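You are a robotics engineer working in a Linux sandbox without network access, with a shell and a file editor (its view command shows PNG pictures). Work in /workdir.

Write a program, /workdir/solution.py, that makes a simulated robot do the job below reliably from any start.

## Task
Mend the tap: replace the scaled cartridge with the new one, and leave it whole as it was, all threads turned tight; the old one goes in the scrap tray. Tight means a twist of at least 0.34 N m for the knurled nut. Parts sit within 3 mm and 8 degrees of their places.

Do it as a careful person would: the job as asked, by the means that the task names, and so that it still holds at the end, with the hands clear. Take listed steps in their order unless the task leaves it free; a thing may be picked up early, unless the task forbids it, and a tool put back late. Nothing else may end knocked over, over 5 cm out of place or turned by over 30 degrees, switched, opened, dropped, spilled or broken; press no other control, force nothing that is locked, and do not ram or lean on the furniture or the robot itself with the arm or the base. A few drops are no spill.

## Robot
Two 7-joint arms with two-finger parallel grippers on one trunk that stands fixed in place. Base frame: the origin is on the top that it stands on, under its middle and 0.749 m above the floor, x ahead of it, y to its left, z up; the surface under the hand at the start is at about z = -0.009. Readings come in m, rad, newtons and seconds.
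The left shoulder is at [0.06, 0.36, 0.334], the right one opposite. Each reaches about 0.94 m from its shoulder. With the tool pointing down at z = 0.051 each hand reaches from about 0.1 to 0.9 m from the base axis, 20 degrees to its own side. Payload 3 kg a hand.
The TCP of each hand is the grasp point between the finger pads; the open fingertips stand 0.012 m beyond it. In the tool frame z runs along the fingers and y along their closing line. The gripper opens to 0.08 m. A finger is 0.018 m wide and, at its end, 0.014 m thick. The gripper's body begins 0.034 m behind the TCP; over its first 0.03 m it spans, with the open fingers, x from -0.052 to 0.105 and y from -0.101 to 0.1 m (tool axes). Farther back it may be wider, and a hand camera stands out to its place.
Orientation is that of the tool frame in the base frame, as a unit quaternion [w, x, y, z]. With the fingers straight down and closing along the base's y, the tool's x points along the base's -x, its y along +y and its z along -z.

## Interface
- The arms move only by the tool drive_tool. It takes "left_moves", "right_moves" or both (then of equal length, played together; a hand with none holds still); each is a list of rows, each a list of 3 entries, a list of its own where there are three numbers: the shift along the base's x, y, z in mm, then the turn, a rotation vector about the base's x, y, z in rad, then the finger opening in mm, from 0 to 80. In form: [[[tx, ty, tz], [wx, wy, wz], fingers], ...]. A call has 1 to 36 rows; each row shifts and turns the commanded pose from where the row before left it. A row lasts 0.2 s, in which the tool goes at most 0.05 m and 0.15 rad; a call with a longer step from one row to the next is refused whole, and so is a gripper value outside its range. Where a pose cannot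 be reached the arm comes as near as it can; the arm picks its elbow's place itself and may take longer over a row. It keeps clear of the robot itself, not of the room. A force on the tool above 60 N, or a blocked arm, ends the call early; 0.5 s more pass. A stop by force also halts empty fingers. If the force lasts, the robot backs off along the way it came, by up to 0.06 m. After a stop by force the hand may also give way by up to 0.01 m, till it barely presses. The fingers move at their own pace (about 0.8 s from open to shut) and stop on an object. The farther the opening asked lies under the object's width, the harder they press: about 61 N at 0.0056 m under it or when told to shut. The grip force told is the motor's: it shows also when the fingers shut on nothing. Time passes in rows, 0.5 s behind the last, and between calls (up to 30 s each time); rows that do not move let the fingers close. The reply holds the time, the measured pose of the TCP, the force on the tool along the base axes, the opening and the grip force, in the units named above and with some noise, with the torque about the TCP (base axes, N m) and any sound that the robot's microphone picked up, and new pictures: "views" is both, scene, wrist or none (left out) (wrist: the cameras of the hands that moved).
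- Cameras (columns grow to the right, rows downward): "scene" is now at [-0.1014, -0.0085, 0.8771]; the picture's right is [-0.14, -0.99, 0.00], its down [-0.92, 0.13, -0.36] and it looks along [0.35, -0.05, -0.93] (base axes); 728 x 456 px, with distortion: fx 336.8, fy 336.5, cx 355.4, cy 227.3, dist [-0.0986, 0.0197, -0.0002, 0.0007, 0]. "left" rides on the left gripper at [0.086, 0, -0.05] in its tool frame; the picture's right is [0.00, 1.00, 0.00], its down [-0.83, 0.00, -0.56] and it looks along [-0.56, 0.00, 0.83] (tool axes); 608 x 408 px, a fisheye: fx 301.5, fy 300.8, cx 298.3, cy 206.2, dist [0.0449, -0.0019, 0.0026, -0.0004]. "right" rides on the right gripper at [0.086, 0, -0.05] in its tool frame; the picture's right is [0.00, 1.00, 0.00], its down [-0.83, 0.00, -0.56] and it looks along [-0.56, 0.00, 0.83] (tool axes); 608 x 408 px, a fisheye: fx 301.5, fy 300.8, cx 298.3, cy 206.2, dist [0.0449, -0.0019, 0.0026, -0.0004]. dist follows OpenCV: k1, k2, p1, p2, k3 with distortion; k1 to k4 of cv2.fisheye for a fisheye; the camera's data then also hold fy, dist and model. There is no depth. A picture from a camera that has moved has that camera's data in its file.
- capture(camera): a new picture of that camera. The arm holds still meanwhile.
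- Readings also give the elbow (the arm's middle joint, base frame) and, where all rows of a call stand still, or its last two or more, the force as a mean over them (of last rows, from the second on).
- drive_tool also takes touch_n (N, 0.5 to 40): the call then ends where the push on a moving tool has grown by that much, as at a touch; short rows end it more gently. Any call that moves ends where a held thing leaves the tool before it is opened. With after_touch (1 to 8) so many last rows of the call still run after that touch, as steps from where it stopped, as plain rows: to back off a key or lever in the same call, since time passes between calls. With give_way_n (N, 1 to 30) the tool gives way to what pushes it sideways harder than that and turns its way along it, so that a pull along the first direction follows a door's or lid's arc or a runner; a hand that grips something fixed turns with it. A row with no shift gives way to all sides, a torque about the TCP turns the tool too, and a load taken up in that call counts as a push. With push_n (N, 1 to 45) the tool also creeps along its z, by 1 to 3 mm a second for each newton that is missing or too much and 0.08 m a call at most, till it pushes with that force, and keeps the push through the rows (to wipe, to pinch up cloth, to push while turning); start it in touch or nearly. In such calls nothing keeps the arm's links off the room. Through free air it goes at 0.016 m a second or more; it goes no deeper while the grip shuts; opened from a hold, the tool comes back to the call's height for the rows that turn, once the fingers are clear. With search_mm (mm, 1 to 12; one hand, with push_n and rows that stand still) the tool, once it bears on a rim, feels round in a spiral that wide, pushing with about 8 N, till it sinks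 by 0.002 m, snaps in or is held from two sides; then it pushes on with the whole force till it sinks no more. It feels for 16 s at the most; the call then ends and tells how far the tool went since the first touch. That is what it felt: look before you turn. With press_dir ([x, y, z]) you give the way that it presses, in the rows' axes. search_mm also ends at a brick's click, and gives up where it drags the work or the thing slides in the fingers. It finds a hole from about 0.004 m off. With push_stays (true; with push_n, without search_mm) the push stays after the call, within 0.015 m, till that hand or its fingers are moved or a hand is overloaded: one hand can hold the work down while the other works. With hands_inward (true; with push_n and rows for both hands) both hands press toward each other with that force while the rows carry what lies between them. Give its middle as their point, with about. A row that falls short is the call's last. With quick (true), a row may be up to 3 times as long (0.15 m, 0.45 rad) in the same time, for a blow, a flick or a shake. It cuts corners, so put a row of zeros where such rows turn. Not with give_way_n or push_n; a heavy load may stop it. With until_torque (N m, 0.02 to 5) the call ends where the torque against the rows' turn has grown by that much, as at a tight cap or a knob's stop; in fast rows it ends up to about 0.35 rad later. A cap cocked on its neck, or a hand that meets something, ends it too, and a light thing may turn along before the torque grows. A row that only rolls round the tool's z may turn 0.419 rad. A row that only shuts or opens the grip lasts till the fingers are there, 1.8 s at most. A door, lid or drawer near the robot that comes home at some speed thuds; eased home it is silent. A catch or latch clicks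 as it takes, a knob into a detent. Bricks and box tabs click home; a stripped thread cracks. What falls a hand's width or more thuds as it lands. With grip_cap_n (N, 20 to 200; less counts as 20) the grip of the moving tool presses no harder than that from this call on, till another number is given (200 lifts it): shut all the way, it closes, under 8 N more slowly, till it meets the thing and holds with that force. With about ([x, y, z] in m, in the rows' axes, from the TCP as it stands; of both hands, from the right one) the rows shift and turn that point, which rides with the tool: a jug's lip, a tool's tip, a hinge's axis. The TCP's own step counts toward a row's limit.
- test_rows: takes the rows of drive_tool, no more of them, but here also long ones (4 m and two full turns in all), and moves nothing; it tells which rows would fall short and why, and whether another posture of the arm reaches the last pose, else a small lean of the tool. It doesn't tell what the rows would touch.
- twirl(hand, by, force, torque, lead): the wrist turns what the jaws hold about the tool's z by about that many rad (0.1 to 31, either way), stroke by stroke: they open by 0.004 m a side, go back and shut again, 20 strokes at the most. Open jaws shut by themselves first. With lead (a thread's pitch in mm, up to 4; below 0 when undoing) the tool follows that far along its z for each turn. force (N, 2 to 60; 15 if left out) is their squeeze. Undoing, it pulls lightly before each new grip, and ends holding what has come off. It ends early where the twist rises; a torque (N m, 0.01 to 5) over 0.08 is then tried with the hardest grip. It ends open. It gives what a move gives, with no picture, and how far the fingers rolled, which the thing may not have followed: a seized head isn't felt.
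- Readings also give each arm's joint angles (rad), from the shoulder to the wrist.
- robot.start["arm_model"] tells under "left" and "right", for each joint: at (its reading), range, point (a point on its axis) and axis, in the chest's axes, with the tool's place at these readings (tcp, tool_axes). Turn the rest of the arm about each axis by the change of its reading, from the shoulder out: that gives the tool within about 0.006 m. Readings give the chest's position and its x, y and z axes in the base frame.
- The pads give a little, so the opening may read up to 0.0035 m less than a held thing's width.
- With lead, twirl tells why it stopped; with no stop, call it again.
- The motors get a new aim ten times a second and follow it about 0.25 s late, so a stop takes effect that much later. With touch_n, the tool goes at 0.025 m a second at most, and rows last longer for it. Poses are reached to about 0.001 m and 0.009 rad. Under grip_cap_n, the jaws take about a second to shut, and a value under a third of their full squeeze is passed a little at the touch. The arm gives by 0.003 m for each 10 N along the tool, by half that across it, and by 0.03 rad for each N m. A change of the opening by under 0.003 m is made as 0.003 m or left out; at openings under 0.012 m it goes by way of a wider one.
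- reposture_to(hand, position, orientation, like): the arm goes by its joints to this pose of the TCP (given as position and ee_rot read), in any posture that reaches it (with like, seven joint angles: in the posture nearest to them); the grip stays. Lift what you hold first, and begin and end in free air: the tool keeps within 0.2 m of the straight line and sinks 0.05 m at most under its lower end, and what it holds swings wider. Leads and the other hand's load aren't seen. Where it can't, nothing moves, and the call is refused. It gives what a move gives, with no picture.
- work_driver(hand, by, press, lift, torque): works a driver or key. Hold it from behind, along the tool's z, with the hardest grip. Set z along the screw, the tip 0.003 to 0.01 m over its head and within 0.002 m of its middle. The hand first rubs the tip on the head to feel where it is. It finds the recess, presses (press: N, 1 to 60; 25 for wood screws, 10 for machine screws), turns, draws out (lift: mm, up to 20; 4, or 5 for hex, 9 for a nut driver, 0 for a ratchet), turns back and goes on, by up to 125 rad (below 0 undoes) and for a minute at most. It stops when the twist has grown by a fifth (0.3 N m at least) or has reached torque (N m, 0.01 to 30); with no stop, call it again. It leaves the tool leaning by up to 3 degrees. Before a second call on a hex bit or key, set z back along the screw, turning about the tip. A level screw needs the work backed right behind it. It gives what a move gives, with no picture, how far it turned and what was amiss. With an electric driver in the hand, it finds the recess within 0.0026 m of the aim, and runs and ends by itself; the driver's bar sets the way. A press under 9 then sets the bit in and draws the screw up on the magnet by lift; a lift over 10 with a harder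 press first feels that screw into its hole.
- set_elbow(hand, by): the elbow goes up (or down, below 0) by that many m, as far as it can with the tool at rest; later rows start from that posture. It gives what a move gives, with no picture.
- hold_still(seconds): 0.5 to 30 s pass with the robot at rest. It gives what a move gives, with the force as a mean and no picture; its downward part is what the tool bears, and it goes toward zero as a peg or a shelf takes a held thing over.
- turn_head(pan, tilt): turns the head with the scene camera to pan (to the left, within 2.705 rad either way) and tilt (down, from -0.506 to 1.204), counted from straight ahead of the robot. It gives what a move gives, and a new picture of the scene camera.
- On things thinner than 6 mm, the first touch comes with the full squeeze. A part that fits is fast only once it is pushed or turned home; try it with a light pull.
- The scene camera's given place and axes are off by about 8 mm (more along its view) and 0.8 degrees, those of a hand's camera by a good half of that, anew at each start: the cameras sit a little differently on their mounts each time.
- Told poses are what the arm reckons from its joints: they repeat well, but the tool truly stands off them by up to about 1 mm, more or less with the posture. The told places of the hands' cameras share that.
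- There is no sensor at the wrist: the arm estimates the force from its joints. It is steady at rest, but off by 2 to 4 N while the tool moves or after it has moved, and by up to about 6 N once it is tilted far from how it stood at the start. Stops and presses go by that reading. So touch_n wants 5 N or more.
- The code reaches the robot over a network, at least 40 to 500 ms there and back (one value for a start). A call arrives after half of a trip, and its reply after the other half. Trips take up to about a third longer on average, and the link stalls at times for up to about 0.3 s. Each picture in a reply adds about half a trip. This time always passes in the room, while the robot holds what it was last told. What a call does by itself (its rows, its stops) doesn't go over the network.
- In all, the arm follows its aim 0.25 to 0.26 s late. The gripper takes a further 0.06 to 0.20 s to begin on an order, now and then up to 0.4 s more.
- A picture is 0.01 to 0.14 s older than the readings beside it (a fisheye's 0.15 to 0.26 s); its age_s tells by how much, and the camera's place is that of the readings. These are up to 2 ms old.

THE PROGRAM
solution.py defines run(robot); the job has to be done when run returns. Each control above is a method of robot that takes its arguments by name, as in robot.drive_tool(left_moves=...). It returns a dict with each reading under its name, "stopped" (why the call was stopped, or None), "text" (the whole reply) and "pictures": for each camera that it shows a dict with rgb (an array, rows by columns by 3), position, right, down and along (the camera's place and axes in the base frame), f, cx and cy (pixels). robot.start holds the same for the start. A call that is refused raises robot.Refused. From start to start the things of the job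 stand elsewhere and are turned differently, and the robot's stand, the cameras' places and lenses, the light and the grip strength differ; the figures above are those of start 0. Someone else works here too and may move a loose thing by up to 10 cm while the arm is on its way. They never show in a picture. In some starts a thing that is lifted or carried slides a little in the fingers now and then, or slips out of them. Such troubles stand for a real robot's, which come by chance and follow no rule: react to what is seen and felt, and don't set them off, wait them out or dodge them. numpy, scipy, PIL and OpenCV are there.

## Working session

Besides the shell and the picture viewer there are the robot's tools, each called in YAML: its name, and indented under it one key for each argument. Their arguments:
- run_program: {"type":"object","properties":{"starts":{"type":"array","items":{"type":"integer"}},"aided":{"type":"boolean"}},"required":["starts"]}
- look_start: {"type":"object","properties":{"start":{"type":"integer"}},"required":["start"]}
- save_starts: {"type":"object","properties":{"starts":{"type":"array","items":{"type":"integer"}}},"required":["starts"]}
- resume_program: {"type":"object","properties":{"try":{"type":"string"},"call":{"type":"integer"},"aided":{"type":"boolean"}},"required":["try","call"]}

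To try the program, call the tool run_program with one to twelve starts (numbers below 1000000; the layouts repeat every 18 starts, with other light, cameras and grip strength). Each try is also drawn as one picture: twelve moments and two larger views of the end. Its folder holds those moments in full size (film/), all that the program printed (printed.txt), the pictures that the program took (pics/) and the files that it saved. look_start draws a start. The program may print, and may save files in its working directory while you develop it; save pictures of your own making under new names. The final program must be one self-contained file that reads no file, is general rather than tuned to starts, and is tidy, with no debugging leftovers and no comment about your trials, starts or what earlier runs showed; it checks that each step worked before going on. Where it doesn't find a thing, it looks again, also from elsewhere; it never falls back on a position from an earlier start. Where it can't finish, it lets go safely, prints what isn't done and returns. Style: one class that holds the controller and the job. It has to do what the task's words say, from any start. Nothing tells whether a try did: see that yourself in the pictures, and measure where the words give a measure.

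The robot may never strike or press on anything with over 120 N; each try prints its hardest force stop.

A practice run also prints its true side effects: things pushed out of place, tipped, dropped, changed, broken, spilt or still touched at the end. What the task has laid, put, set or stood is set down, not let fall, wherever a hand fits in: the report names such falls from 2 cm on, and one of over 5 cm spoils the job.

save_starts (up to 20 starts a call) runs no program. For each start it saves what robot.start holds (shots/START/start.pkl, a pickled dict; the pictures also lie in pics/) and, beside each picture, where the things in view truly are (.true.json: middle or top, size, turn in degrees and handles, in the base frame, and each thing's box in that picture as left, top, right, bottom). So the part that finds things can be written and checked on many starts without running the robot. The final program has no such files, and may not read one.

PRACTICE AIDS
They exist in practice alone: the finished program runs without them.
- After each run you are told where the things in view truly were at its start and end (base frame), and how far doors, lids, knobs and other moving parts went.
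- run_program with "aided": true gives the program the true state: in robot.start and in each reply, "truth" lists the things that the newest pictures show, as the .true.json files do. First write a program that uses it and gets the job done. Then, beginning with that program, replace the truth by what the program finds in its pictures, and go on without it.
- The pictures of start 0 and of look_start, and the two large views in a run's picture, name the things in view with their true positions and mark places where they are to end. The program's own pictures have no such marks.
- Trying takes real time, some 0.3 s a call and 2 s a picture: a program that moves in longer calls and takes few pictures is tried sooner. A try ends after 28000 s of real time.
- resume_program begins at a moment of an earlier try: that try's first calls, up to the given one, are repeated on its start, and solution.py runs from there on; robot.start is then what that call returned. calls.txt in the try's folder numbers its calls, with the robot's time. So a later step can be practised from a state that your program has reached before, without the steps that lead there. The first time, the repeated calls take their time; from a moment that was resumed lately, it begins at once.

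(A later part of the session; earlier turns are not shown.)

View /workdir/runs/035_start23/film.png

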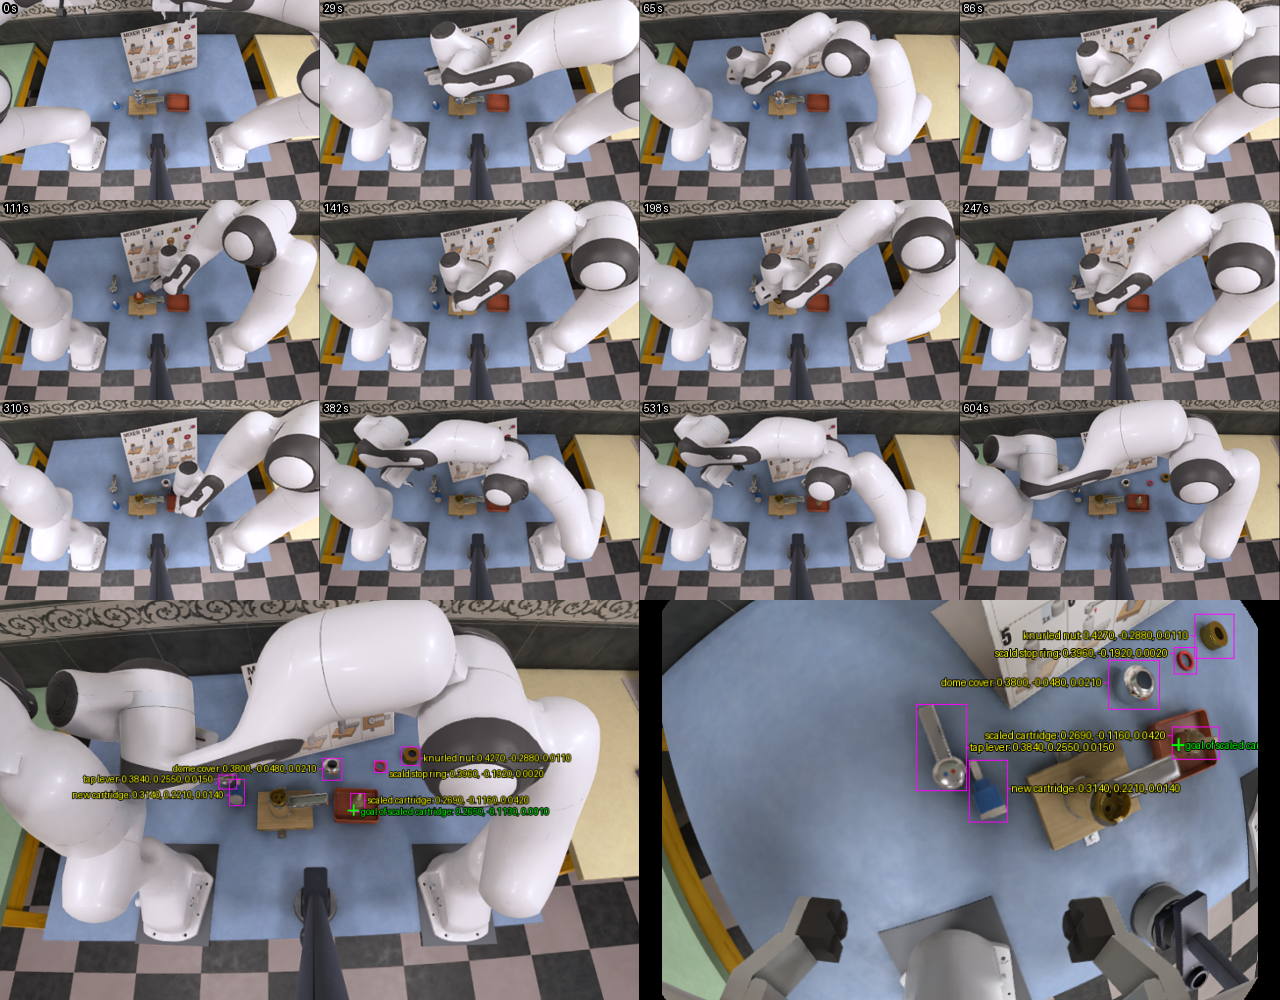

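```bash
cd /workdir && cat > dev/ctx.sh <<'EOF'
#!/bin/bash
# ctx.sh run pattern before after
grep -v '   match\|   test' /workdir/runs/$1/log.txt | grep -m${5:-1} -B$3 -A$4 "$2" | sed 's/the force on the tool changed by as much as was asked/touch/; s/(\[[^]]*\], \[\])//; s/pick>approach>/p>a>/' | cut -c1-200
EOF
chmod +x dev/ctx.sh; dev/ctx.sh 035_start19 'slipped' 8 8; echo; dev/ctx.sh 035_start32 'slipped' 9 12; echo;  dev/ctx.sh 035_start32 'missed' 12 10; echo; dev/ctx.sh 035_start32 'limit' 3 8;  echo; dev/ctx.sh 035_start19 'limit' 4 3
```

```text
   fit v19 stop ring 0.75 [268.6, 82.9, 113.3, -99.7, 2.1] ('TRUE', [0.269, 0.082, 0.118], 0.113, -99.0, 0)
 152.4 pick>move [268.6, 82.5, 180.1] h100.1 l0.4 F[0.6, 0.4, 0.7] Tz0.14 w56.6 
 156.8 pick>lower>move [268.6, 83.0, 126.1] h100.1 l0.2 F[0.3, 0.4, 1.3] Tz0.16 w56.6 
 159.2 pick>set_fingers [268.6, 82.9, 126.1] h100.2 l0.1 F[0.1, 0.1, 0.6] Tz0.06 w33.1 
   grip force 17.6
 160.4 pick>look [268.6, 82.9, 126.1] h100.2 l0.1 F[0.0, 0.2, 0.5] Tz0.05 w33.1 
 162.6 pick>take>rise>move [269.0, 82.2, 141.5] h100.3 l0.0 F[0.9, 0.1, -1.1] Tz-0.14 w25.5 ['stopped in row 5 : the held thing left the tool']
 164.1 pick>take>rise>move>let_go>set_fingers [269.1, 82.2, 141.4] h100.3 l0.0 F[0.9, 0.1, -1.0] Tz-0.14 w56.6 
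Trouble: the stop ring slipped out of the fingers
 166.8 p>a>go_above>travel [268.6, 82.3, 188.8] h140.4 l0.2 F[-0.5, 0.9, -2.6] Tz-0.18 w56.6 
 167.9 p>a>look [268.5, 82.0, 189.1] h140.1 l0.2 F[-0.7, 1.1, -1.9] Tz-0.17 w56.6 
   fit v21 stop ring 0.73 [268.3, 82.7, 113.3, -99.6, 0.5] ('TRUE', [0.269, 0.082, 0.118], 0.113, -99.0, 0)
   fit v21 stop ring 0.76 [268.5, 82.5, 113.6, -99.6, 1.5] ('TRUE', [0.269, 0.082, 0.118], 0.113, -99.0, 0)
 169.3 pick>move [268.5, 83.6, 180.4] h140.6 l0.3 F[0.7, 0.6, 0.9] Tz0.14 w56.6 
 173.8 pick>lower>move [268.5, 83.8, 126.7] h140.6 l0.3 F[-0.1, -0.8, 0.9] Tz0.09 w56.6 
 176.4 pick>set_fingers [268.0, 83.3, 126.5] h140.7 l0.3 F[-2.9, -1.3, 1.8] Tz0.04 w31.9 
   grip force 28.2

 364.4 pick>lower>move [396.4, 225.0, 33.3] h120.2 l0.3 F[-0.6, -0.9, 1.3] Tz0.20 w75.9 
 366.0 pick>set_fingers [396.4, 224.9, 33.3] h120.2 l0.2 F[-0.9, -1.6, -0.1] Tz0.16 w51.4 
   grip force 56.6
 366.9 pick>look [396.5, 224.9, 33.3] h120.2 l0.2 F[-0.9, -1.2, -0.3] Tz0.15 w51.4 
 368.6 pick>take>rise>move [396.2, 224.9, 49.4] h120.2 l0.3 F[-0.8, 0.0, -1.2] Tz0.06 w51.4 
 369.7 lift_clear>rise>move [396.4, 225.0, 63.1] h120.2 l0.2 F[-0.8, 0.4, -1.4] Tz-0.13 w51.4 
 371.9 insert>carry_over>travel [396.7, 224.6, 199.4] h120.3 l0.1 F[-0.4, 0.6, 0.8] Tz0.03 w0.0 ([0.976, 0.518, 0.084, 1.689, -0.051, 0.932, -1.019], ['heard: thud', 'stopped in row 6 : the held thing
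Trouble* 372 insert>carry_over>travel heard: thud
 373.6 insert>carry_over>travel>let_go>set_fingers [396.6, 224.8, 199.6] h120.3 l0.2 F[-0.7, 0.7, 0.8] Tz0.03 w75.5 
Trouble: the knurled nut slipped out of the fingers
 375.9 p>a>go_above>travel [397.1, 225.5, 94.2] h140.2 l0.1 F[-0.5, 0.1, 0.2] Tz0.02 w75.5 
 376.8 p>a>look [397.0, 225.3, 94.3] h140.2 l0.1 F[-0.5, -0.1, -0.1] Tz0.02 w75.5 
   fit v44 knurled nut 0.14 [391.4, 216.0, -0.2, -139.9, 0.0] ('TRUE', [0.437, 0.24, 0.014], -0.001, -17.0, 0)
   fit v44 knurled nut 0.28 [394.8, 205.3, 25.5, -142.8, 90.0] ('TRUE', [0.437, 0.24, 0.014], -0.001, -17.0, 0)
   fit v44 knurled nut 0.13 [391.6, 215.8, 29.9, 40.1, 180.0] ('TRUE', [0.437, 0.24, 0.014], -0.001, -17.0, 0)
   fit v44 knurled nut 0.59 [437.4, 240.6, -0.1, -139.9, 0.1] ('TRUE', [0.437, 0.24, 0.014], -0.001, -17.0, 0)
   fit v44 knurled nut 0.39 [444.9, 238.6, 25.6, 38.6, 90.0] ('TRUE', [0.437, 0.24, 0.014], -0.001, -17.0, 0)
   fit v44 knurled nut 0.42 [437.5, 240.5, 30.1, 40.1, 179.9] ('TRUE', [0.437, 0.24, 0.014], -0.001, -17.0, 0)
 380.5 p>a>go_above>travel [437.3, 240.8, 94.4] h140.2 l0.0 F[-0.5, -0.4, 1.0] Tz-0.03 w75.5 
 381.4 p>a>look [437.1, 240.4, 93.6] h140.2 l0.1 F[-0.5, 0.2, 0.3] Tz-0.05 w75.5 
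   fit v45 knurled nut 0.56 [437.5, 240.6, -0.1, -139.9, 0.1] ('TRUE', [0.437, 0.24, 0.014], -0.001, -17.0, 0)
   fit v45 knurled nut 0.41 [436.8, 232.6, 25.7, -150.2, 90.0] ('TRUE', [0.437, 0.24, 0.014], -0.001, -17.0, 0)

Done: measure the open tap
 129.8 p>a>go_above>travel [271.2, 76.4, 211.2] h99.3 l0.4 F[-0.5, 0.9, 0.1] Tz-0.08 w62.2 
 130.7 p>a>look [271.2, 76.4, 211.2] h99.5 l0.4 F[-0.6, 0.9, 0.3] Tz-0.09 w62.2 
   fit v18 stop ring 0.69 [270.9, 77.0, 134.2, -100.3, 0.7] ('TRUE', [0.271, 0.076, 0.139], 0.135, -100.0, 0)
   fit v18 stop ring 0.72 [270.9, 77.2, 134.2, -100.3, 0.9] ('TRUE', [0.271, 0.076, 0.139], 0.135, -100.0, 0)
 131.9 pick>move [271.3, 76.4, 201.0] h99.7 l0.2 F[-0.1, 0.9, 0.5] Tz0.04 w62.2 
 136.1 pick>lower>move [270.8, 76.7, 147.3] h99.5 l0.2 F[-0.7, 1.0, 0.3] Tz0.15 w62.2 
 138.0 pick>set_fingers [270.9, 76.8, 147.3] h100.0 l0.1 F[-1.1, 0.9, 1.3] Tz0.19 w51.4 
   grip force 16.9
 138.8 pick>look [270.9, 76.8, 147.3] h100.0 l0.1 F[-1.2, 1.0, 1.1] Tz0.19 w51.4 
 140.0 pick>set_fingers [270.9, 76.8, 147.3] h100.0 l0.1 F[-1.1, 0.8, 1.2] Tz0.11 w60.7 
 141.8 pick>rise>move [271.0, 76.6, 208.4] h100.0 l0.1 F[-0.3, 0.0, 0.1] Tz-0.08 w60.7 
Trouble: the fingers missed the stop ring
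 144.0 p>a>go_above>travel [270.9, 76.5, 209.7] h139.6 l0.3 F[-0.4, 1.4, 0.2] Tz-0.11 w60.7 
 144.9 p>a>look [270.8, 76.5, 209.6] h139.4 l0.3 F[-0.4, 1.5, 0.2] Tz-0.11 w60.7 
   fit v20 stop ring 0.73 [270.6, 76.8, 134.9, -100.3, 0.6] ('TRUE', [0.271, 0.076, 0.139], 0.135, -100.0, 0)
   fit v20 stop ring 0.75 [270.3, 77.0, 134.6, -100.3, 0.9] ('TRUE', [0.271, 0.076, 0.139], 0.135, -100.0, 0)
 146.1 pick>move [271.8, 76.2, 202.1] h139.8 l0.3 F[-0.5, 0.5, -0.4] Tz0.18 w60.7 
 150.3 pick>lower>move [271.5, 76.9, 148.2] h139.8 l0.3 F[-0.6, 0.1, 1.2] Tz0.20 w60.7 
 152.2 pick>set_fingers [271.6, 76.8, 148.2] h139.8 l0.3 F[-0.5, -0.2, 1.1] Tz0.18 w35.5 
   grip force 32.8
 153.0 pick>look [271.6, 76.8, 148.2] h139.8 l0.3 F[-0.5, -0.1, 1.1] Tz0.19 w35.5 
 154.8 pick>take>rise>move [271.1, 76.6, 164.5] h139.8 l0.3 F[-1.1, -0.1, -0.1] Tz-0.18 w35.5 

   GRIP old cartridge moved [ 0. -0.  0.] turned [-0. -0.  0.]
 295.2 set_down>travel [296.3, -188.5, 122.8] h59.8 l1.1 F[-0.7, 0.7, -1.2] Tz0.17 w10.7 
 298.3 set_down>lower>move [296.4, -188.2, 87.1] h59.8 l1.0 F[-1.5, 0.9, -0.5] Tz0.14 w10.7 
 301.3 set_down>lower>move [296.2, -188.0, 72.2] h59.8 l1.0 F[-0.4, 0.4, -1.3] Tz0.13 w10.7 ['stopped in row 12 : the force on the tool passed its limit at 60 N (the readings are from after the stop)'
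Trouble* 301 set_down>lower>move stopped in row 12 : the force on the tool passed its limit at 60 N (the readings are from after the stop)
 302.8 set_down>leave>let_go>set_fingers [296.2, -188.0, 72.2] h59.8 l1.1 F[-0.7, -0.1, -0.5] Tz0.02 w34.8 
 303.7 set_down>leave>look [296.2, -188.0, 72.2] h59.8 l1.1 F[-0.6, -0.2, -0.4] Tz0.03 w34.8 
   fit v33 old cartridge 0.49 [296.2, -188.2, 3.7, 60.8, 0.1] ('TRUE', [0.296, -0.188, 0.046], 0.003, -120.0, 0)
 306.1 set_down>leave>rise>move [296.2, -188.2, 133.9] h59.8 l0.9 F[-1.0, 1.2, -0.4] Tz-0.14 w34.8 
 307.0 set_down>leave>look [296.3, -188.2, 133.7] h59.8 l1.1 F[-0.9, 1.1, -0.4] Tz-0.15 w34.8 
   fit v34 old cartridge 0.46 [296.4, -187.8, 3.9, -122.6, 0.2] ('TRUE', [0.296, -0.188, 0.046], 0.003, -120.0, 0)
 308.4 set_down>look [296.3, -188.2, 133.7] h59.8 l1.1 F[-1.1, 1.1, -0.4] Tz-0.14 w34.8 

   GRIP lever moved [ 0. -0. -0.] turned [ 0. -0.  0.]
 727.9 insert>move [268.6, 82.9, 177.6] h79.3 l0.3 F[0.7, 1.4, -1.8] Tz0.00 w42.6 
 731.3 insert>lower>move [268.9, 83.5, 160.0] h78.8 l0.4 F[0.9, -0.2, 0.9] Tz-0.01 w42.6 ['stopped in row 12 : touch']
 732.8 insert>lower>move [268.9, 83.5, 160.0] h78.8 l0.4 F[0.8, 0.0, 0.7] Tz-0.04 w42.6 ['stopped in row 3 : touch']
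 738.5 insert [269.3, 83.6, 145.2] h79.9 l0.6 F[0.4, -0.8, 1.0] Tz0.07 w42.6 ['the right tool went since the first touch: [0.0001, 0.0, -0.0146]', 'stopped in row 3 : the force on the tool passed its 
Trouble* 738 insert stopped in row 3 : the force on the tool passed its limit at 60 N (the readings are from after the stop)
 739.8 insert>leave>let_go>set_fingers [269.3, 83.6, 145.3] h79.9 l0.6 F[0.1, 0.7, 0.0] Tz-0.10 w66.5 
 740.9 insert>leave>look [269.3, 83.6, 145.2] h79.9 l0.6 F[0.1, 0.7, 0.0] Tz-0.10 w66.5 
```

```bash
cd /workdir && dev/ctx.sh 035_start21 'limit' 3 6; echo;  dev/ctx.sh 035_start22 'blocked' 3 8; echo; grep -v '   match' runs/035_start21/log.txt | grep -m1 -B8 leant | cut -c1-220; grep 'travel \[4[0-9][0-9]' runs/035_start21/log.txt | cut -c1-200; echo; dev/ctx.sh 035_start26 'too far' 8 3; python3 dev/arm.py '035*'
```

```text
   GRIP old cartridge moved [ 0. -0.  0.] turned [0. 0. 0.]
 318.5 set_down>travel [170.0, -159.1, 121.7] h-159.6 l19.6 F[-2.6, 2.3, -0.1] Tz0.06 w9.9 
 321.8 set_down>lower>move [169.9, -158.9, 84.6] h-159.6 l19.6 F[-2.7, 2.7, 0.2] Tz0.08 w9.9 
 324.9 set_down>lower>move [171.0, -158.0, 69.4] h-160.0 l19.8 F[-3.0, 1.9, 0.2] Tz0.01 w9.9 ['stopped in row 13 : the force on the tool passed its limit at 60 N (the readings are from after the stop)
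Trouble* 325 set_down>lower>move stopped in row 13 : the force on the tool passed its limit at 60 N (the readings are from after the stop)
 326.0 set_down>leave>let_go>set_fingers [171.0, -158.0, 69.4] h-159.9 l19.8 F[-2.7, 1.7, -0.4] Tz0.01 w34.0 
 326.8 set_down>leave>look [171.1, -157.9, 69.4] h-159.9 l19.8 F[-2.6, 1.8, -0.3] Tz0.02 w34.0 
   fit v31 old cartridge 0.61 [172.1, -157.9, 2.9, -159.9, 0.1] ('TRUE', [0.172, -0.158, 0.042], 0.002, 20.0, 0)
 329.4 set_down>leave>rise>move [170.5, -158.5, 131.1] h-159.9 l19.7 F[-1.4, 1.6, -1.1] Tz-0.04 w34.0 
 330.2 set_down>leave>look [170.5, -158.5, 131.0] h-159.9 l19.8 F[-1.5, 1.5, -0.9] Tz-0.04 w34.0 

   GRIP old cartridge moved [ 0. -0.  0.] turned [-0. -0.  0.]
 327.7 set_down>travel [172.5, -84.1, 112.8] h99.2 l0.3 F[0.2, -0.5, 0.8] Tz0.31 w9.8 
 331.3 set_down>lower>move [172.3, -82.2, 76.1] h99.7 l0.5 F[0.4, -0.2, 0.7] Tz0.35 w9.8 
 333.7 set_down>lower>move [172.3, -82.6, 67.2] h99.7 l0.5 F[0.0, -0.8, 0.7] Tz0.10 w9.8 ["stopped in row 8 : the arm was blocked (arm near the robot's body)"]
Trouble* 334 set_down>lower>move stopped in row 8 : the arm was blocked (arm near the robot's body)
 334.8 set_down>lower>move [172.3, -82.6, 67.2] h99.7 l0.5 F[0.0, -0.7, 0.7] Tz0.10 w9.8 ["stopped in row 2 : the arm was blocked (arm near the robot's body)"]
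Trouble* 335 set_down>lower>move stopped in row 2 : the arm was blocked (arm near the robot's body)
 336.3 set_down>leave>let_go>set_fingers [172.3, -82.6, 67.2] h99.7 l0.5 F[0.0, -0.7, 0.9] Tz0.10 w33.8 
 337.3 set_down>leave>look [172.3, -82.6, 67.2] h99.7 l0.5 F[0.0, -0.7, 0.9] Tz0.10 w33.8 
   fit v31 old cartridge 0.57 [176.3, -85.3, -4.0, 95.5, 0.2] ('TRUE', [0.177, -0.085, 0.035], -0.004, -82.0, 0)
 340.8 set_down>leave>rise>move [172.1, -83.2, 129.2] h99.7 l0.5 F[1.3, -0.5, 0.0] Tz0.02 w33.8 
 341.9 set_down>leave>look [172.2, -83.1, 128.9] h99.7 l0.5 F[1.4, -0.5, 0.0] Tz0.02 w33.8 

   fit v44 knurled nut 0.73 [268.0, 114.8, 95.2, 134.7, 0.5] ('TRUE', [0.269, 0.115, 0.11], 0.096, -12.0, 0)
   fit v44 knurled nut 0.73 [267.7, 114.6, 95.6, 134.6, 0.8] ('TRUE', [0.269, 0.115, 0.11], 0.096, -12.0, 0)
The nut bears 1.11 N m
Done: screw the knurled nut tight
 537.5 pick>approach>go_above>travel [491.9, -240.3, 73.5] h100.1 l0.2 F[-1.1, 2.7, -1.1] Tz0.04 w57.8 ([1.096, 0.368, -0.721, 2.525, 0.637, 0.41, -1.934], [])
 538.3 pick>approach>look [491.8, -240.2, 73.7] h100.1 l0.2 F[-1.2, 2.7, -1.1] Tz0.03 w57.8 
   fit v45 stop ring 0.74 [492.3, -240.1, -1.3, -99.9, 0.0] ('TRUE', [0.493, -0.24, 0.003], -0.002, -100.0, 0)
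 539.4 pick>move [492.1, -239.8, 65.6] h100.1 l0.2 F[-1.6, 0.8, 0.7] Tz-0.06 w57.8 
 541.9 pick>lower>move [492.2, -240.0, 43.9] h100.1 l0.2 F[-2.1, 2.5, -1.5] Tz0.02 w57.8 ['the right forearm leant on something, up to 7 N', 'stopped in row 9 : the force on the tool changed by as much as was asked']
 158.6 set_down>carry_over>travel [492.9, -241.1, 71.4] h100.1 l1.3 F[-2.5, 1.1, -1.1] Tz-0.02 w33.7 ([0.663, 0.29, -0.346, 2.539, 0.33, 0.36, -1.726], [])
 160.9 set_down>travel [493.2, -240.7, 61.4] h100.1 l1.1 F[-2.1, 0.8, -0.2] Tz-0.04 w33.7 ([0.656, 0.321, -0.332, 2.531, 0.342, 0.34, -1.73], [])
 273.9 set_down>carry_over>travel [429.6, -320.7, 85.3] h37.3 l0.2 F[-1.8, 1.8, -1.9] Tz0.01 w47.9 ([-0.314, 0.084, 0.389, 2.808, -0.113, 0.255, -0.468], [])
 276.2 set_down>travel [426.8, -318.9, 75.6] h36.8 l0.3 F[-0.9, 1.2, -2.3] Tz-0.03 w47.9 ([-0.288, 0.119, 0.351, 2.808, -0.208, 0.227, -0.38], [])
 389.7 pick>approach>go_above>travel [430.3, -320.8, 86.8] h40.9 l0.5 F[-1.3, 1.5, -0.3] Tz0.02 w71.1 ([0.595, 0.082, -0.454, 2.806, 0.161, 0.262, -0.724], [])
 537.5 pick>approach>go_above>travel [491.9, -240.3, 73.5] h100.1 l0.2 F[-1.1, 2.7, -1.1] Tz0.04 w57.8 ([1.096, 0.368, -0.721, 2.525, 0.637, 0.41, -1.934], [])

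 278.5 pick>take>rise>move [245.2, 7.5, 166.8] h75.9 l20.2 F[1.8, -0.5, -1.5] Tz-0.06 w10.1 
 279.8 lift_clear>rise>move [245.3, 7.6, 193.5] h75.9 l20.2 F[-0.2, -1.4, -1.1] Tz-0.18 w10.1 
 288.5 set_down>carry_over>travel [99.6, -154.7, 130.4] h-119.9 l19.9 F[0.1, 0.2, 0.7] Tz-0.01 w10.1 
 289.3 set_down>carry_over>look [99.8, -154.5, 130.7] h-119.9 l19.9 F[-0.1, 0.5, 0.8] Tz-0.02 w10.1 
   fit v30 old cartridge 0.51 [100.5, -153.8, 62.9, 59.9, 0.2] ('TRUE', [0.1, -0.154, 0.103], 0.062, 60.0, 0)
   fit v30 old cartridge 0.53 [100.7, -153.4, 63.3, 59.9, 0.2] ('TRUE', [0.1, -0.154, 0.103], 0.062, 60.0, 0)
   fit v30 old cartridge 0.50 [100.7, -153.4, 63.7, 59.8, 2.0] ('TRUE', [0.1, -0.154, 0.103], 0.062, 60.0, 0)
   GRIP old cartridge moved [0. 0. 0.] turned [0. 0. 0.]
Trouble: the old cartridge has turned too far in the fingers
Trouble: the hand can't bring the old cartridge to the tray in this grip
Trouble: the hand can't bring the old cartridge to the tray in this grip
 316.6 set_down>carry_over>travel [349.8, -127.2, 124.6] h40.4 l19.6 F[0.4, 1.5, 1.2] Tz-0.04 w10.1 
runs/035_start19 wrist err, bulge err [31.52 41.7 ] min true gap [206.61 194.54 -77.62 318.2 ] elbow left -97.3006012692653 11.259587681037955
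runs/035_start20 wrist err, bulge err [57.13 74.12] min true gap [138.62 110.82   6.94 353.1 ] elbow left -53.96675314663989 155.2792934645228
runs/035_start21 wrist err, bulge err [54.41 71.62] min true gap [ 24.39  29.21  89.15 537.5 ] elbow left -61.11183652469672 171.08820868180854
runs/035_start22 wrist err, bulge err [46.04 60.78] min true gap [213.5  189.12 -45.16 169.  ] elbow left -112.10022292238644 91.26215660228074
runs/035_start23 wrist err, bulge err [40.87 53.44] min true gap [144.58 135.22 -69.65  66.4 ] elbow left -74.4391227115037 140.3051749248862
runs/035_start24 wrist err, bulge err [33.23 43.04] min true gap [110.31  93.98  32.3  452.1 ] elbow left -82.81534898896122 142.60848494881188
runs/035_start25 wrist err, bulge err [60.95 80.38] min true gap [178.96 177.52 -81.87  70.5 ] elbow left -82.05952391818036 164.14528086477915
runs/035_start26 wrist err, bulge err [53.82 70.2 ] min true gap [164.08 157.77 -59.33 250.8 ] elbow left -231.20955593606635 69.21782632969771
runs/035_start29 wrist err, bulge err [58.15 75.73] min true gap [113.64  41.96 -65.06 407.6 ] elbow left -228.3876737319174 240.3877230392867
runs/035_start31 wrist err, bulge err [50.22 65.19] min true gap [147.32 107.47   6.58 360.3 ] elbow left -69.580010988559 212.7192821093677
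runs/035_start32 wrist err, bulge err [30.38 40.96] min true gap [196.12 180.56 -34.29 101.8 ] elbow left -102.49237995704937 89.11813540930744
runs/035_start35 wrist err, bulge err [28.68 37.32] min true gap [173.52 163.99 -56.43 152.6 ] elbow left -70.77100862512735 107.42021126814262
```

```bash
cd /workdir && ls && cat mk && wc -l src/*.py && cat src/e_job.py | head -420
```

```text
build
dev
mk
pics
runs
shots
solution.py
src
src_v1
start0
#!/bin/bash
# mk [final | extra.py]
cd /workdir; cat src/*.py > build/plain.py
if [ "$1" = final ]; then cp build/plain.py solution.py; else cat build/plain.py dev/wrap.py $1 > solution.py; fi
python3 -c "import ast;ast.parse(open('solution.py').read())" && wc -l build/plain.py
  220 src/a_geom.py
  102 src/b_things.py
  301 src/c_see.py
   59 src/d_paths.py
  745 src/e_job.py
 1427 total
# ---------------------------------------------------------------- the job

class TapMender:
    """Works with the right hand. A step that goes wrong raises RuntimeError and is tried again."""

    def __init__(self, robot):
        self.robot = robot
        self.reading = robot.start
        self.sounds = ""
        self.opening = 80.0
        self.mount = CAMERA_MOUNT
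        self.sightings = []
        self.site = self.tray = self.leaflet = self.wall = self.top = self.room = None
        self.scale = 1.12
        self.parts = parts_at(self.scale)
        self.lever, self.dome, self.ring, self.nut, self.old, self.new = self.parts
        for part in self.parts:
            part.pose, part.where = None, "lost" if part is self.new else "tap"
        self.held = self.in_hand = None
        self.attempt = 0

    def work(self):
        steps = [("find and measure the tap", self.survey),
                 ("take the lever off", lambda: self.bring(self.lever, "table")),
                 ("take the dome cover off", lambda: self.bring(self.dome, "table")),
                 ("measure the open tap", self.measure_open_tap),
                 ("take the stop ring off", lambda: self.bring(self.ring, "table")),
                 ("take the knurled nut off", lambda: self.bring(self.nut, "table")),
                 ("put the old cartridge in the scrap tray", lambda: self.bring(self.old, "tray")),
                 ("put the new cartridge in", lambda: self.bring(self.new, "tap")),
                 ("screw the knurled nut tight", lambda: self.bring(self.nut, "tap")),
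                 ("put the stop ring on", lambda: self.bring(self.ring, "tap")),
                 ("press the dome cover on", lambda: self.bring(self.dome, "tap")),
                 ("put the lever on", lambda: self.bring(self.lever, "tap"))]
        while steps and self.manage(*steps[0]):
            steps.pop(0)
        if not self.manage("take the hand clear", self.withdraw):
            steps.append(("take the hand clear", None))
        for name, _ in steps:
            print("Not done:", name)

    def manage(self, name, step):
        """Tries a step till it has worked, and tells whether it did."""
        for self.attempt in range(12):
            try:
                step()
            except (RuntimeError, self.robot.Refused) as trouble:
                print("Trouble:", trouble)
            else:
                print("Done:", name)
                return True
        return False

    # ------------------------------------------------------------ moving

    def measured(self, hand="right"):
        w, x, y, z = self.reading[hand + "_ee_rot"]
        return pose(1000 * np.array(self.reading[hand + "_position"]), Rotation.from_quat([x, y, z, w]).as_rotvec())

    def width(self):
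        return 1000 * self.reading["right_gripper_width"]

    def drive(self, rows, **options):
        """Plays the rows and tells whether they ran to their end."""
        complete = True
        while rows and complete:
            self.reading = self.robot.drive_tool(right_moves=rows[:36], **options)
            self.opening, rows = rows[:36][-1][2], rows[36:]
            self.sounds += str(self.reading.get("heard", ""))
            complete = not self.reading["stopped"] and "out of reach" not in self.reading["text"]
        if self.held:
            part = self.held
            part.pose = self.measured() @ self.in_hand
            if self.width() < 0.85 * part.width - 3 or "left the tool" in str(self.reading["stopped"]):
                self.let_go(part)
                raise RuntimeError(f"the {part.name} slipped out of the fingers")
        return complete

    def move(self, target, step=35.0, **options):
        return self.drive(rows_of(line(self.measured(), target, step), self.opening), **options)

    def rise(self, height, step=12.0):
        if height > 0 and not self.move(raised(self.measured(), height), step):
            raise RuntimeError("the hand was stopped on its way up")

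    def set_fingers(self, opening, **options):
        self.drive(screw_rows(0, 0, opening), **options)

    def lower(self, target, beyond=0.0, step=3.0):
        """Goes down till it touches, at most so far beyond the target; gives the height left over the target."""
        gap = np.inf
        for _ in range(4):
            self.move(raised(target, -beyond), step, touch_n=6)
            before, gap = gap, self.measured()[2, 3] - target[2, 3]
            if gap < 1.5 or gap > before - 0.5:
                break
        return gap

    def obstacles(self, without=()):
        """All that stands round the hand, as one shape in the base frame."""
        things = [(scaled(BOARD + BODY, self.scale), self.site), (TRAY, self.tray), (LEAFLET, self.leaflet),
                  (WALL, self.wall)]
        things += [(part.shape, part.pose) for part in self.parts
                   if part.where not in ("hand", "lost") and not any(part is other for other in without)]
        return ROBOT + [solid for shape, place in things if place is not None for solid in placed(shape, place)]

    def is_clear(self, path, opening, margin, without=(), load=True):
        """Whether hand, wrist and load keep that far from everything, and the hand's body from the table."""
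        shape = self.obstacles(without)
        tips = skin(fingers(opening) + (placed(self.held.shape, self.in_hand) if self.held and load else []))
        for tool in path:
            if (apply(tool, HAND_SKIN)[:, 2].min() < self.site[2, 3] + 5
                    or distance(shape, apply(tool, np.r_[HAND_SKIN, tips])).min() < margin
                    or distance(shape[len(ROBOT):], forearm_of(tool)).min() < 70):
                return False
        return True

    def can_follow(self, path):
        coarse = [path[index] for index in np.unique(np.linspace(0, len(path) - 1, 36).round().astype(int))]
        return "every row is in reach" in self.robot.test_rows(right_moves=rows_of(coarse, self.opening))["text"]

    def hub(self, height, roll=0.0):
        """The pose of the tool that high over the table on the tap's axis."""
        return tool_pose(self.site[:3, 3] + height * UP, easy_heading(self.site[:3, 3]) + roll)

    def arches(self, start, target):
        """Ways from over the start to over the target: ever higher ones, straight or by way of the tap."""
        hub = self.hub(280)
        if apart(start, target) < 30:
            yield [start, target]
        for height, via in ((135, []), (200, []), (260, []), (135, [hub]), (260, [hub]), (340, []), (420, [hub])):
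            yield [raised(tool, max(self.site[2, 3] + height - tool[2, 3], 0)) for tool in (start, *via, target)]

    def travel(self, target, opening=None, onward=()):
        """Goes to the target by a clear way, if there is one from which the arm also reaches the onward poses."""
        if not all(within_reach(tool) for tool in (target, *onward)):
            return False
        start, span = self.measured(), max(self.width(), opening or 0)
        for way in self.arches(start, target):
            if self.is_clear(line(target, way[-1], 18), span, 2) and all(
                    self.is_clear(line(a, b, 18)[1:], span, 13 if apart(a, b) > 30 else 3) for a, b in zip(way, way[1:])):
                path = [start] + path_through([start, *way, target])
                if self.can_follow(path + path_through([target, *onward]) + [(target, *onward)[-1]]):
                    if not self.drive(rows_of(path, self.opening if opening is None else opening)):
                        raise RuntimeError("the arm was stopped on its way")
                    return True
        return False

    def align_arm(self, hand, swing):
        """Turns the shoulder to that angle and sets the elbow in line with it; the tool keeps its place."""
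        _, _, _, elbow, _, wrist, roll = self.reading[hand + "_joint angles"]
        self.reading = self.robot.reposture_to(
            hand=hand, position=self.reading[hand + "_position"], orientation=self.reading[hand + "_ee_rot"],
            like=[float(swing), 0, 0, elbow, 0, wrist, roll])

    def straighten_arm(self):
        """Aligns the arm high over the tap if its elbow has drifted aside."""
        if not self.held and abs(self.reading["right_joint angles"][2]) > 0.9 and self.travel(self.hub(380)):
            self.align_arm("right", bearing_of(self.site[:3, 3]))

    def awkwardness(self, tool):
        """How far the wrist is rolled from the wished roll, which is another at each attempt."""
        return abs(roll_of(tool) - (-0.3, 0.6, -1.1)[self.attempt % 3])

    def park_left_arm(self):
        if self.measured("left")[1, 3] < 750:
            stations = [self.measured("left"), tool_pose((350, 700, 450), 0.8), tool_pose((20, 820, 450), 1.6)]
            rows = rows_of(path_through(stations), 80)
            for index in range(0, len(rows), 36):
                self.reading = self.robot.drive_tool(left_moves=rows[index:index + 36])
            self.align_arm("left", -1.7)
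        if self.measured("left")[1, 3] < 600:
            raise RuntimeError("the left arm did not get out of the way")

    def withdraw(self):
        """Sets down what the hand still holds and takes the hand up, clear of everything."""
        if self.held:
            self.bring(self.held, "table")
        self.rise(320 - self.measured()[2, 3])

    # ------------------------------------------------------------ measuring the tap

    def look(self):
        self.drive(screw_rows(0, 0, self.opening), views="wrist")
        view = view_of(self.reading["pictures"]["right"])
        view.tool = view.camera @ inverse(CAMERA_MOUNT)
        view.tool[:3, 3] = self.measured()[:3, 3]
        view.camera, view.opening = view.tool @ self.mount, self.width()
        view.usable[silhouette(view, placed(fingers(view.opening), view.tool), 2)] = 0
        return view

    def look_from_head(self):
        """A view by the head's camera, which turns for each further attempt."""
        if self.attempt:
            self.robot.turn_head(pan=(-0.4, 0, 0.4)[self.attempt % 3], tilt=1.1)
        return view_of(self.robot.capture(camera="scene")["pictures"]["scene"])

    def survey(self):
        """Finds the things roughly from the head, then measures the tap with the hand's camera."""
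        self.park_left_arm()
        self.mount = find_mount(self.look(), self.width())
        if self.site is not None:
            self.travel(tool_pose((540, -300, 420), 0))
        scene = self.look_from_head()
        board, self.leaflet = find_board(table_map(scene, 15)), find_leaflet(table_map(scene, -5))
        if board is None or self.leaflet is None:
            raise RuntimeError("the tap and its leaflet are not to be seen")
        places = [board @ pose((0, 0, -5), (0, 0, yaw)) @ pose((-10, 0, 0)) for yaw in np.radians(range(0, 360, 4))]
        _, rough = match(scene, scaled(WHOLE_TAP, 1.04), places, [(40, 0, 0), (0, 40, 0)])
        self.place_tap(rough, 1.12)
        self.measure_whole_tap()
        seen, _ = fit_pose([scene], scaled(WHOLE_TAP, self.scale), raised(rough, self.site[2, 3] - rough[2, 3]),
                           (8, 8, 0.1, 0.001, 0.001, 0.05))
        scene.camera = shifted(scene.camera, self.site[:3, 3] - seen[:3, 3])
        self.map_table(scene)

    def place_tap(self, site, scale):
        self.site, self.scale = site, scale
        for part, sized in zip(self.parts, parts_at(scale)):
            vars(part).update(vars(sized))
            if part.where in ("tap", "lost"):
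                part.pose = raised(site, part.seat)

    def views_of_tap(self, height, rolls):
        for roll in rolls:
            if self.travel(self.hub(175 * self.scale + height, roll), 80):
                yield self.look()

    def refine_tap(self, reaches):
        mount, site, scale, support = calibrate(self.sightings, self.mount, self.site, self.scale, reaches)
        if support < 0.35:
            raise RuntimeError("the tap's edges don't show where they should")
        self.mount = mount
        self.place_tap(site, scale)

    def measure_whole_tap(self):
        for view in self.views_of_tap(70, np.roll((-1.7, -0.8, 0.6), self.attempt)):
            places = [turned(self.site, (yaw + flip) * UP) for yaw in np.radians(range(-8, 9, 2)) for flip in (0, np.pi)]
            finds = ((*match(view, scaled(WHOLE_TAP, scale), places, [(32, 0, 0), (0, 32, 0)]), scale)
                     for scale in np.arange(0.93, 1.18, 0.03))
            score, site, scale = max(finds, key=lambda find: find[0])
            if score > 0.3:
                break
        else:
            raise RuntimeError("the hand's camera does not find the tap")
        self.place_tap(site, scale)
        self.sightings = []
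        for view in itertools.chain([view], self.views_of_tap(45, (-0.9, 0.3, 1.4))):
            self.sightings.append((view, WHOLE_TAP))
            self.refine_tap((9, 5, 3, 2))

    def measure_open_tap(self):
        """Measures again, now that the matt parts show the tap's axis."""
        self.sightings += [(view, OPEN_TAP) for view in self.views_of_tap(18, (-1.6, 1.5))]
        self.refine_tap((4, 2.5, 2))

    def map_table(self, scene):
        """Notes where leaflet, wall, tray and new cartridge stand, and how much room there is at each spot."""
        table = table_map(scene, self.site[2, 3])
        leaflet = find_leaflet(table)
        self.leaflet = raised(self.leaflet if leaflet is None else leaflet, self.site[2, 3])
        self.room = MAP_STEP * cv2.distanceTransform(cv2.medianBlur(table.bare.astype(np.uint8), 3), cv2.DIST_L2, 5)
        self.top, self.wall = find_table(self.room)
        if not self.spot_tray(scene):
            self.search_tray()
        if not self.spot([self.new], scene) and not self.search(self.new):
            raise RuntimeError("the new cartridge is not to be seen")

    # ------------------------------------------------------------ finding the loose things

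    def lookouts(self, near):
        """Views straight down on the table, first round a pose and then all over."""
        spots = sorted(grid((180, 400, 620), (-400, -100, 200)).reshape(-1, 2), key=lambda spot: aside(spot, near))
        for spot, roll in itertools.product([near[:2, 3], *spots], (-0.9, 0.9)):
            for height, pitch in ((270, 0.5), (270, 0), (400, 0.5)):
                point = np.array([*spot, height + 70.0])
                tool = tool_pose(point, easy_heading(point) + roll, pitch) @ pose(-CAMERA_MOUNT[:3, 3])
                if self.travel(tool, None if self.held else 80):
                    yield self.look()
                    break

    def spot_tray(self, view):
        """Looks for the tray all over a view, and notes where it is."""
        rough = find_tray(table_map(view, self.site[2, 3] + 20))
        if rough is None:
            return False
        places = [turned(raised(rough, self.site[2, 3]), yaw * UP) for yaw in np.radians(range(0, 180, 4))]
        score, tray = max((match(view, scaled(TRAY_RIM, size), places, [(20, 0, 0), (0, 20, 0)])
                           for size in (0.97, 1.03)), key=lambda find: find[0])
        if score > 0.3:
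            self.tray = tray
        return score > 0.3

    def search_tray(self):
        if not any(self.spot_tray(view) for view in self.lookouts(self.site if self.tray is None else self.tray)):
            raise RuntimeError("the scrap tray is not to be seen")

    def ground_at(self, point):
        """What lies under a point, and at what height."""
        table = self.site[2, 3]
        if distance(placed(scaled(BOARD[:1], self.scale), self.site), np.array([*point[:2], table + 9])) < 0:
            return "board", table + BOARD[0].high[2] * self.scale
        if self.tray is not None and distance(placed(TRAY_RIM, self.tray), np.array([*point[:2], table + 9])) < 0:
            return "tray", table + 4
        return "table", table

    def fit_on_ground(self, part, view, point, reach):
        """How well the part fits the view when it rests within reach of the point, and in what pose."""
        foot, covers, finds = np.array([*point[:2], self.ground_at(point)[1]]), self.obstacles([part]), []
        for tumbled, rest in enumerate(part.rests if self.attempt else part.rests[:1]):
            period = 2 * np.pi if tumbled == 1 else part.period
            guesses = [pose(foot, yaw * UP) @ rest for yaw in heading_of(part.pose) + np.arange(0, period + 0.01, 0.15)]
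            _, place = match(view, part.shape, guesses, [(reach, 0, 0), (0, reach, 0)], covers)
            score, place = match(view, part.shape, [place], [(8, 0, 0), (0, 8, 0)], covers)
            spread = (3, 3, 0.3, 0.003, 0.003, 0.1 if period else 0.001)
            place, support = fit_pose([view], part.shape, place, spread, covers)
            middle = apply(place, [part.middle])
            has_room = distance(covers, middle + 5 * UP)[0] > 3 and lookup(self.top, middle)[0]
            finds.append(((score + support) / 2 * has_room - 0.05 * bool(tumbled), place))
        return max(finds, key=lambda find: find[0])

    def fit_on_tap(self, part, view):
        """How well the part fits the view in its seat, or else lodged over it, and in what pose."""
        covers, finds = self.obstacles([part]), []
        for lift, ways, spread, doubt in ((2, [7 * UP], (0.4, 0.4, 2, 0.02, 0.02, 0.05), 0.05),
                                          (18, np.diag([4, 4, 14]), (1.5, 1.5, 2, 0.06, 0.06, 0.05), 0.17)):
            guess = pose(self.site[:3, 3] + (part.seat + lift) * UP, yaw_of(part.pose) * UP)
            score, place = match(view, part.shape, [guess], ways, covers)
            place, support = fit_pose([view], part.shape, place, spread, covers)
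            finds.append(((score + support) / 2 - doubt, place))
        return max(finds, key=lambda find: find[0])

    def sight(self, part, view):
        """Looks for a part close to where it is thought to be, and notes where it is."""
        if part.where == "tap":
            merit, place = self.fit_on_tap(part, view)
        else:
            merit, place = self.fit_on_ground(part, view, middle_of(part), 16)
        if merit > 0.3:
            part.pose = place
        return merit > 0.3

    def spot(self, parts, view, wanted=lambda point: True, least=0.34):
        """Tries the parts on whatever unknown the view shows at wanted points, and notes the one that fits."""
        known = self.obstacles() + (placed(self.held.shape, self.held.pose) if self.held else [])
        points = filter(wanted, clutter(view, known, self.top, self.site[2, 3]))
        finds = [(*self.fit_on_ground(part, view, point, 30), part)
                 for point in itertools.islice(points, 6) for part in parts]
        finds = [(merit, place, part) for merit, place, part in finds
                 if merit > least and (part.where == "lost" or apart(place, part.pose) > 10)]
        if finds:
            _, place, part = max(finds, key=lambda find: find[0])
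            part.pose, part.where = place, self.ground_at(apply(place, part.middle))[0]
        return bool(finds)

    def spot_newcomer(self, view, place, handled):
        """Whether one of the other waiting parts has come to stand near a place."""
        others = [part for part in self.parts if part.where == "table" and part is not handled]
        return self.spot([part for part in others if apart(part.pose, place) < 210], view,
                         lambda point: aside(point, place) < 100, 0.45)

    def search(self, part, wanted=lambda point: True):
        return any(self.spot([part], view, wanted) for view in self.lookouts(part.pose))

    def check_grip(self, view):
        """Measures whether the held part has slid along the fingers or shifted and turned between them."""
        part, tool = self.held, view.tool
        start, (x, y, z) = tool @ self.in_hand, tool[:3, :3].T
        leaning = [turned(start, angle * y, tool[:3, 3]) for angle in np.radians(range(-24, 25, 3))]
        finds = []
        for places, ways, spread, doubt in (([start], [z], (0.3, 0.3, 0.3, 0.002, 0.002, 0.002), 0),
                                            ([start], [11 * z], (0.3, 0.3, 2, 0.002, 0.002, 0.002), 0.05),
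                                            (leaning, [9 * x, 9 * z], (2, 0.3, 2, 0.005, 0.05, 0.002), 0.22)):
            score, place = match(view, part.shape, places, ways)
            place, support = fit_pose([view], part.shape, place, spread, frame=tool)
            if len(ways) == 1:
                place = shifted(start, z * (z @ (place[:3, 3] - start[:3, 3])) * (doubt > 0))
            finds.append(((score + support) / 2 - doubt, place))
        part.pose = max(finds, key=lambda find: find[0])[1]
        self.in_hand = inverse(tool) @ part.pose

    # ------------------------------------------------------------ handling

    def bring(self, part, goal):
        """Takes a part from wherever it is to the table, the tray or its seat in the tap."""
        self.straighten_arm()
        tried_often = self.held and self.attempt % 3 == 0
        if not self.held:
            self.pick(part, goal)
        self.lift_clear()
        if goal != "table" and (tried_often or not self.suits(part, goal, self.in_hand)):
            self.set_down(part, "table")
            raise RuntimeError(f"the {part.name} needs another grip")
        if goal == "tap":
            self.insert(part)
        else:
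            self.set_down(part, goal)

    def lowest_grip(self):
        """The height under which the palm would meet the cartridge's stem."""
        return self.site[2, 3] + STEM_TOP * self.scale - PALM + 1.2

    def over_tap(self):
        """The height at which a part's foot passes freely over the tap."""
        has_stem = "tap" in (self.old.where, self.new.where)
        return self.site[2, 3] + (STEM_TOP if has_stem else BODY[1].z1) * self.scale + 18

    def gap_for(self, part):
        return min(part.width + 24, 80)

    def grips(self, part):
        """Poses of the tool that would hold the part where it is and have room to get there, the best first."""
        point, in_tap, options = apply(part.pose, part.height * UP), part.where == "tap", []
        if in_tap and aside(point, self.site) < 1.5:
            point[:2] = self.site[:2, 3]
        point[2] = max(point[2], self.lowest_grip() if in_tap else self.ground_at(point)[1] + FINGERTIP + 1.3)
        pitches = (0,) if in_tap and part is not self.old else (0, 0.35, -0.35, 0.55, -0.55, 0.75, -0.75)
        for (rank, spin), pitch in itertools.product(enumerate(part.spins if is_upright(part) else (0, np.pi)), pitches):
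            dip = FINGERTIP * (np.cos(pitch) - 1) + 9 * abs(np.sin(pitch))
            tool = tool_pose(point + dip * UP, heading_of(part.pose) + spin, pitch)
```

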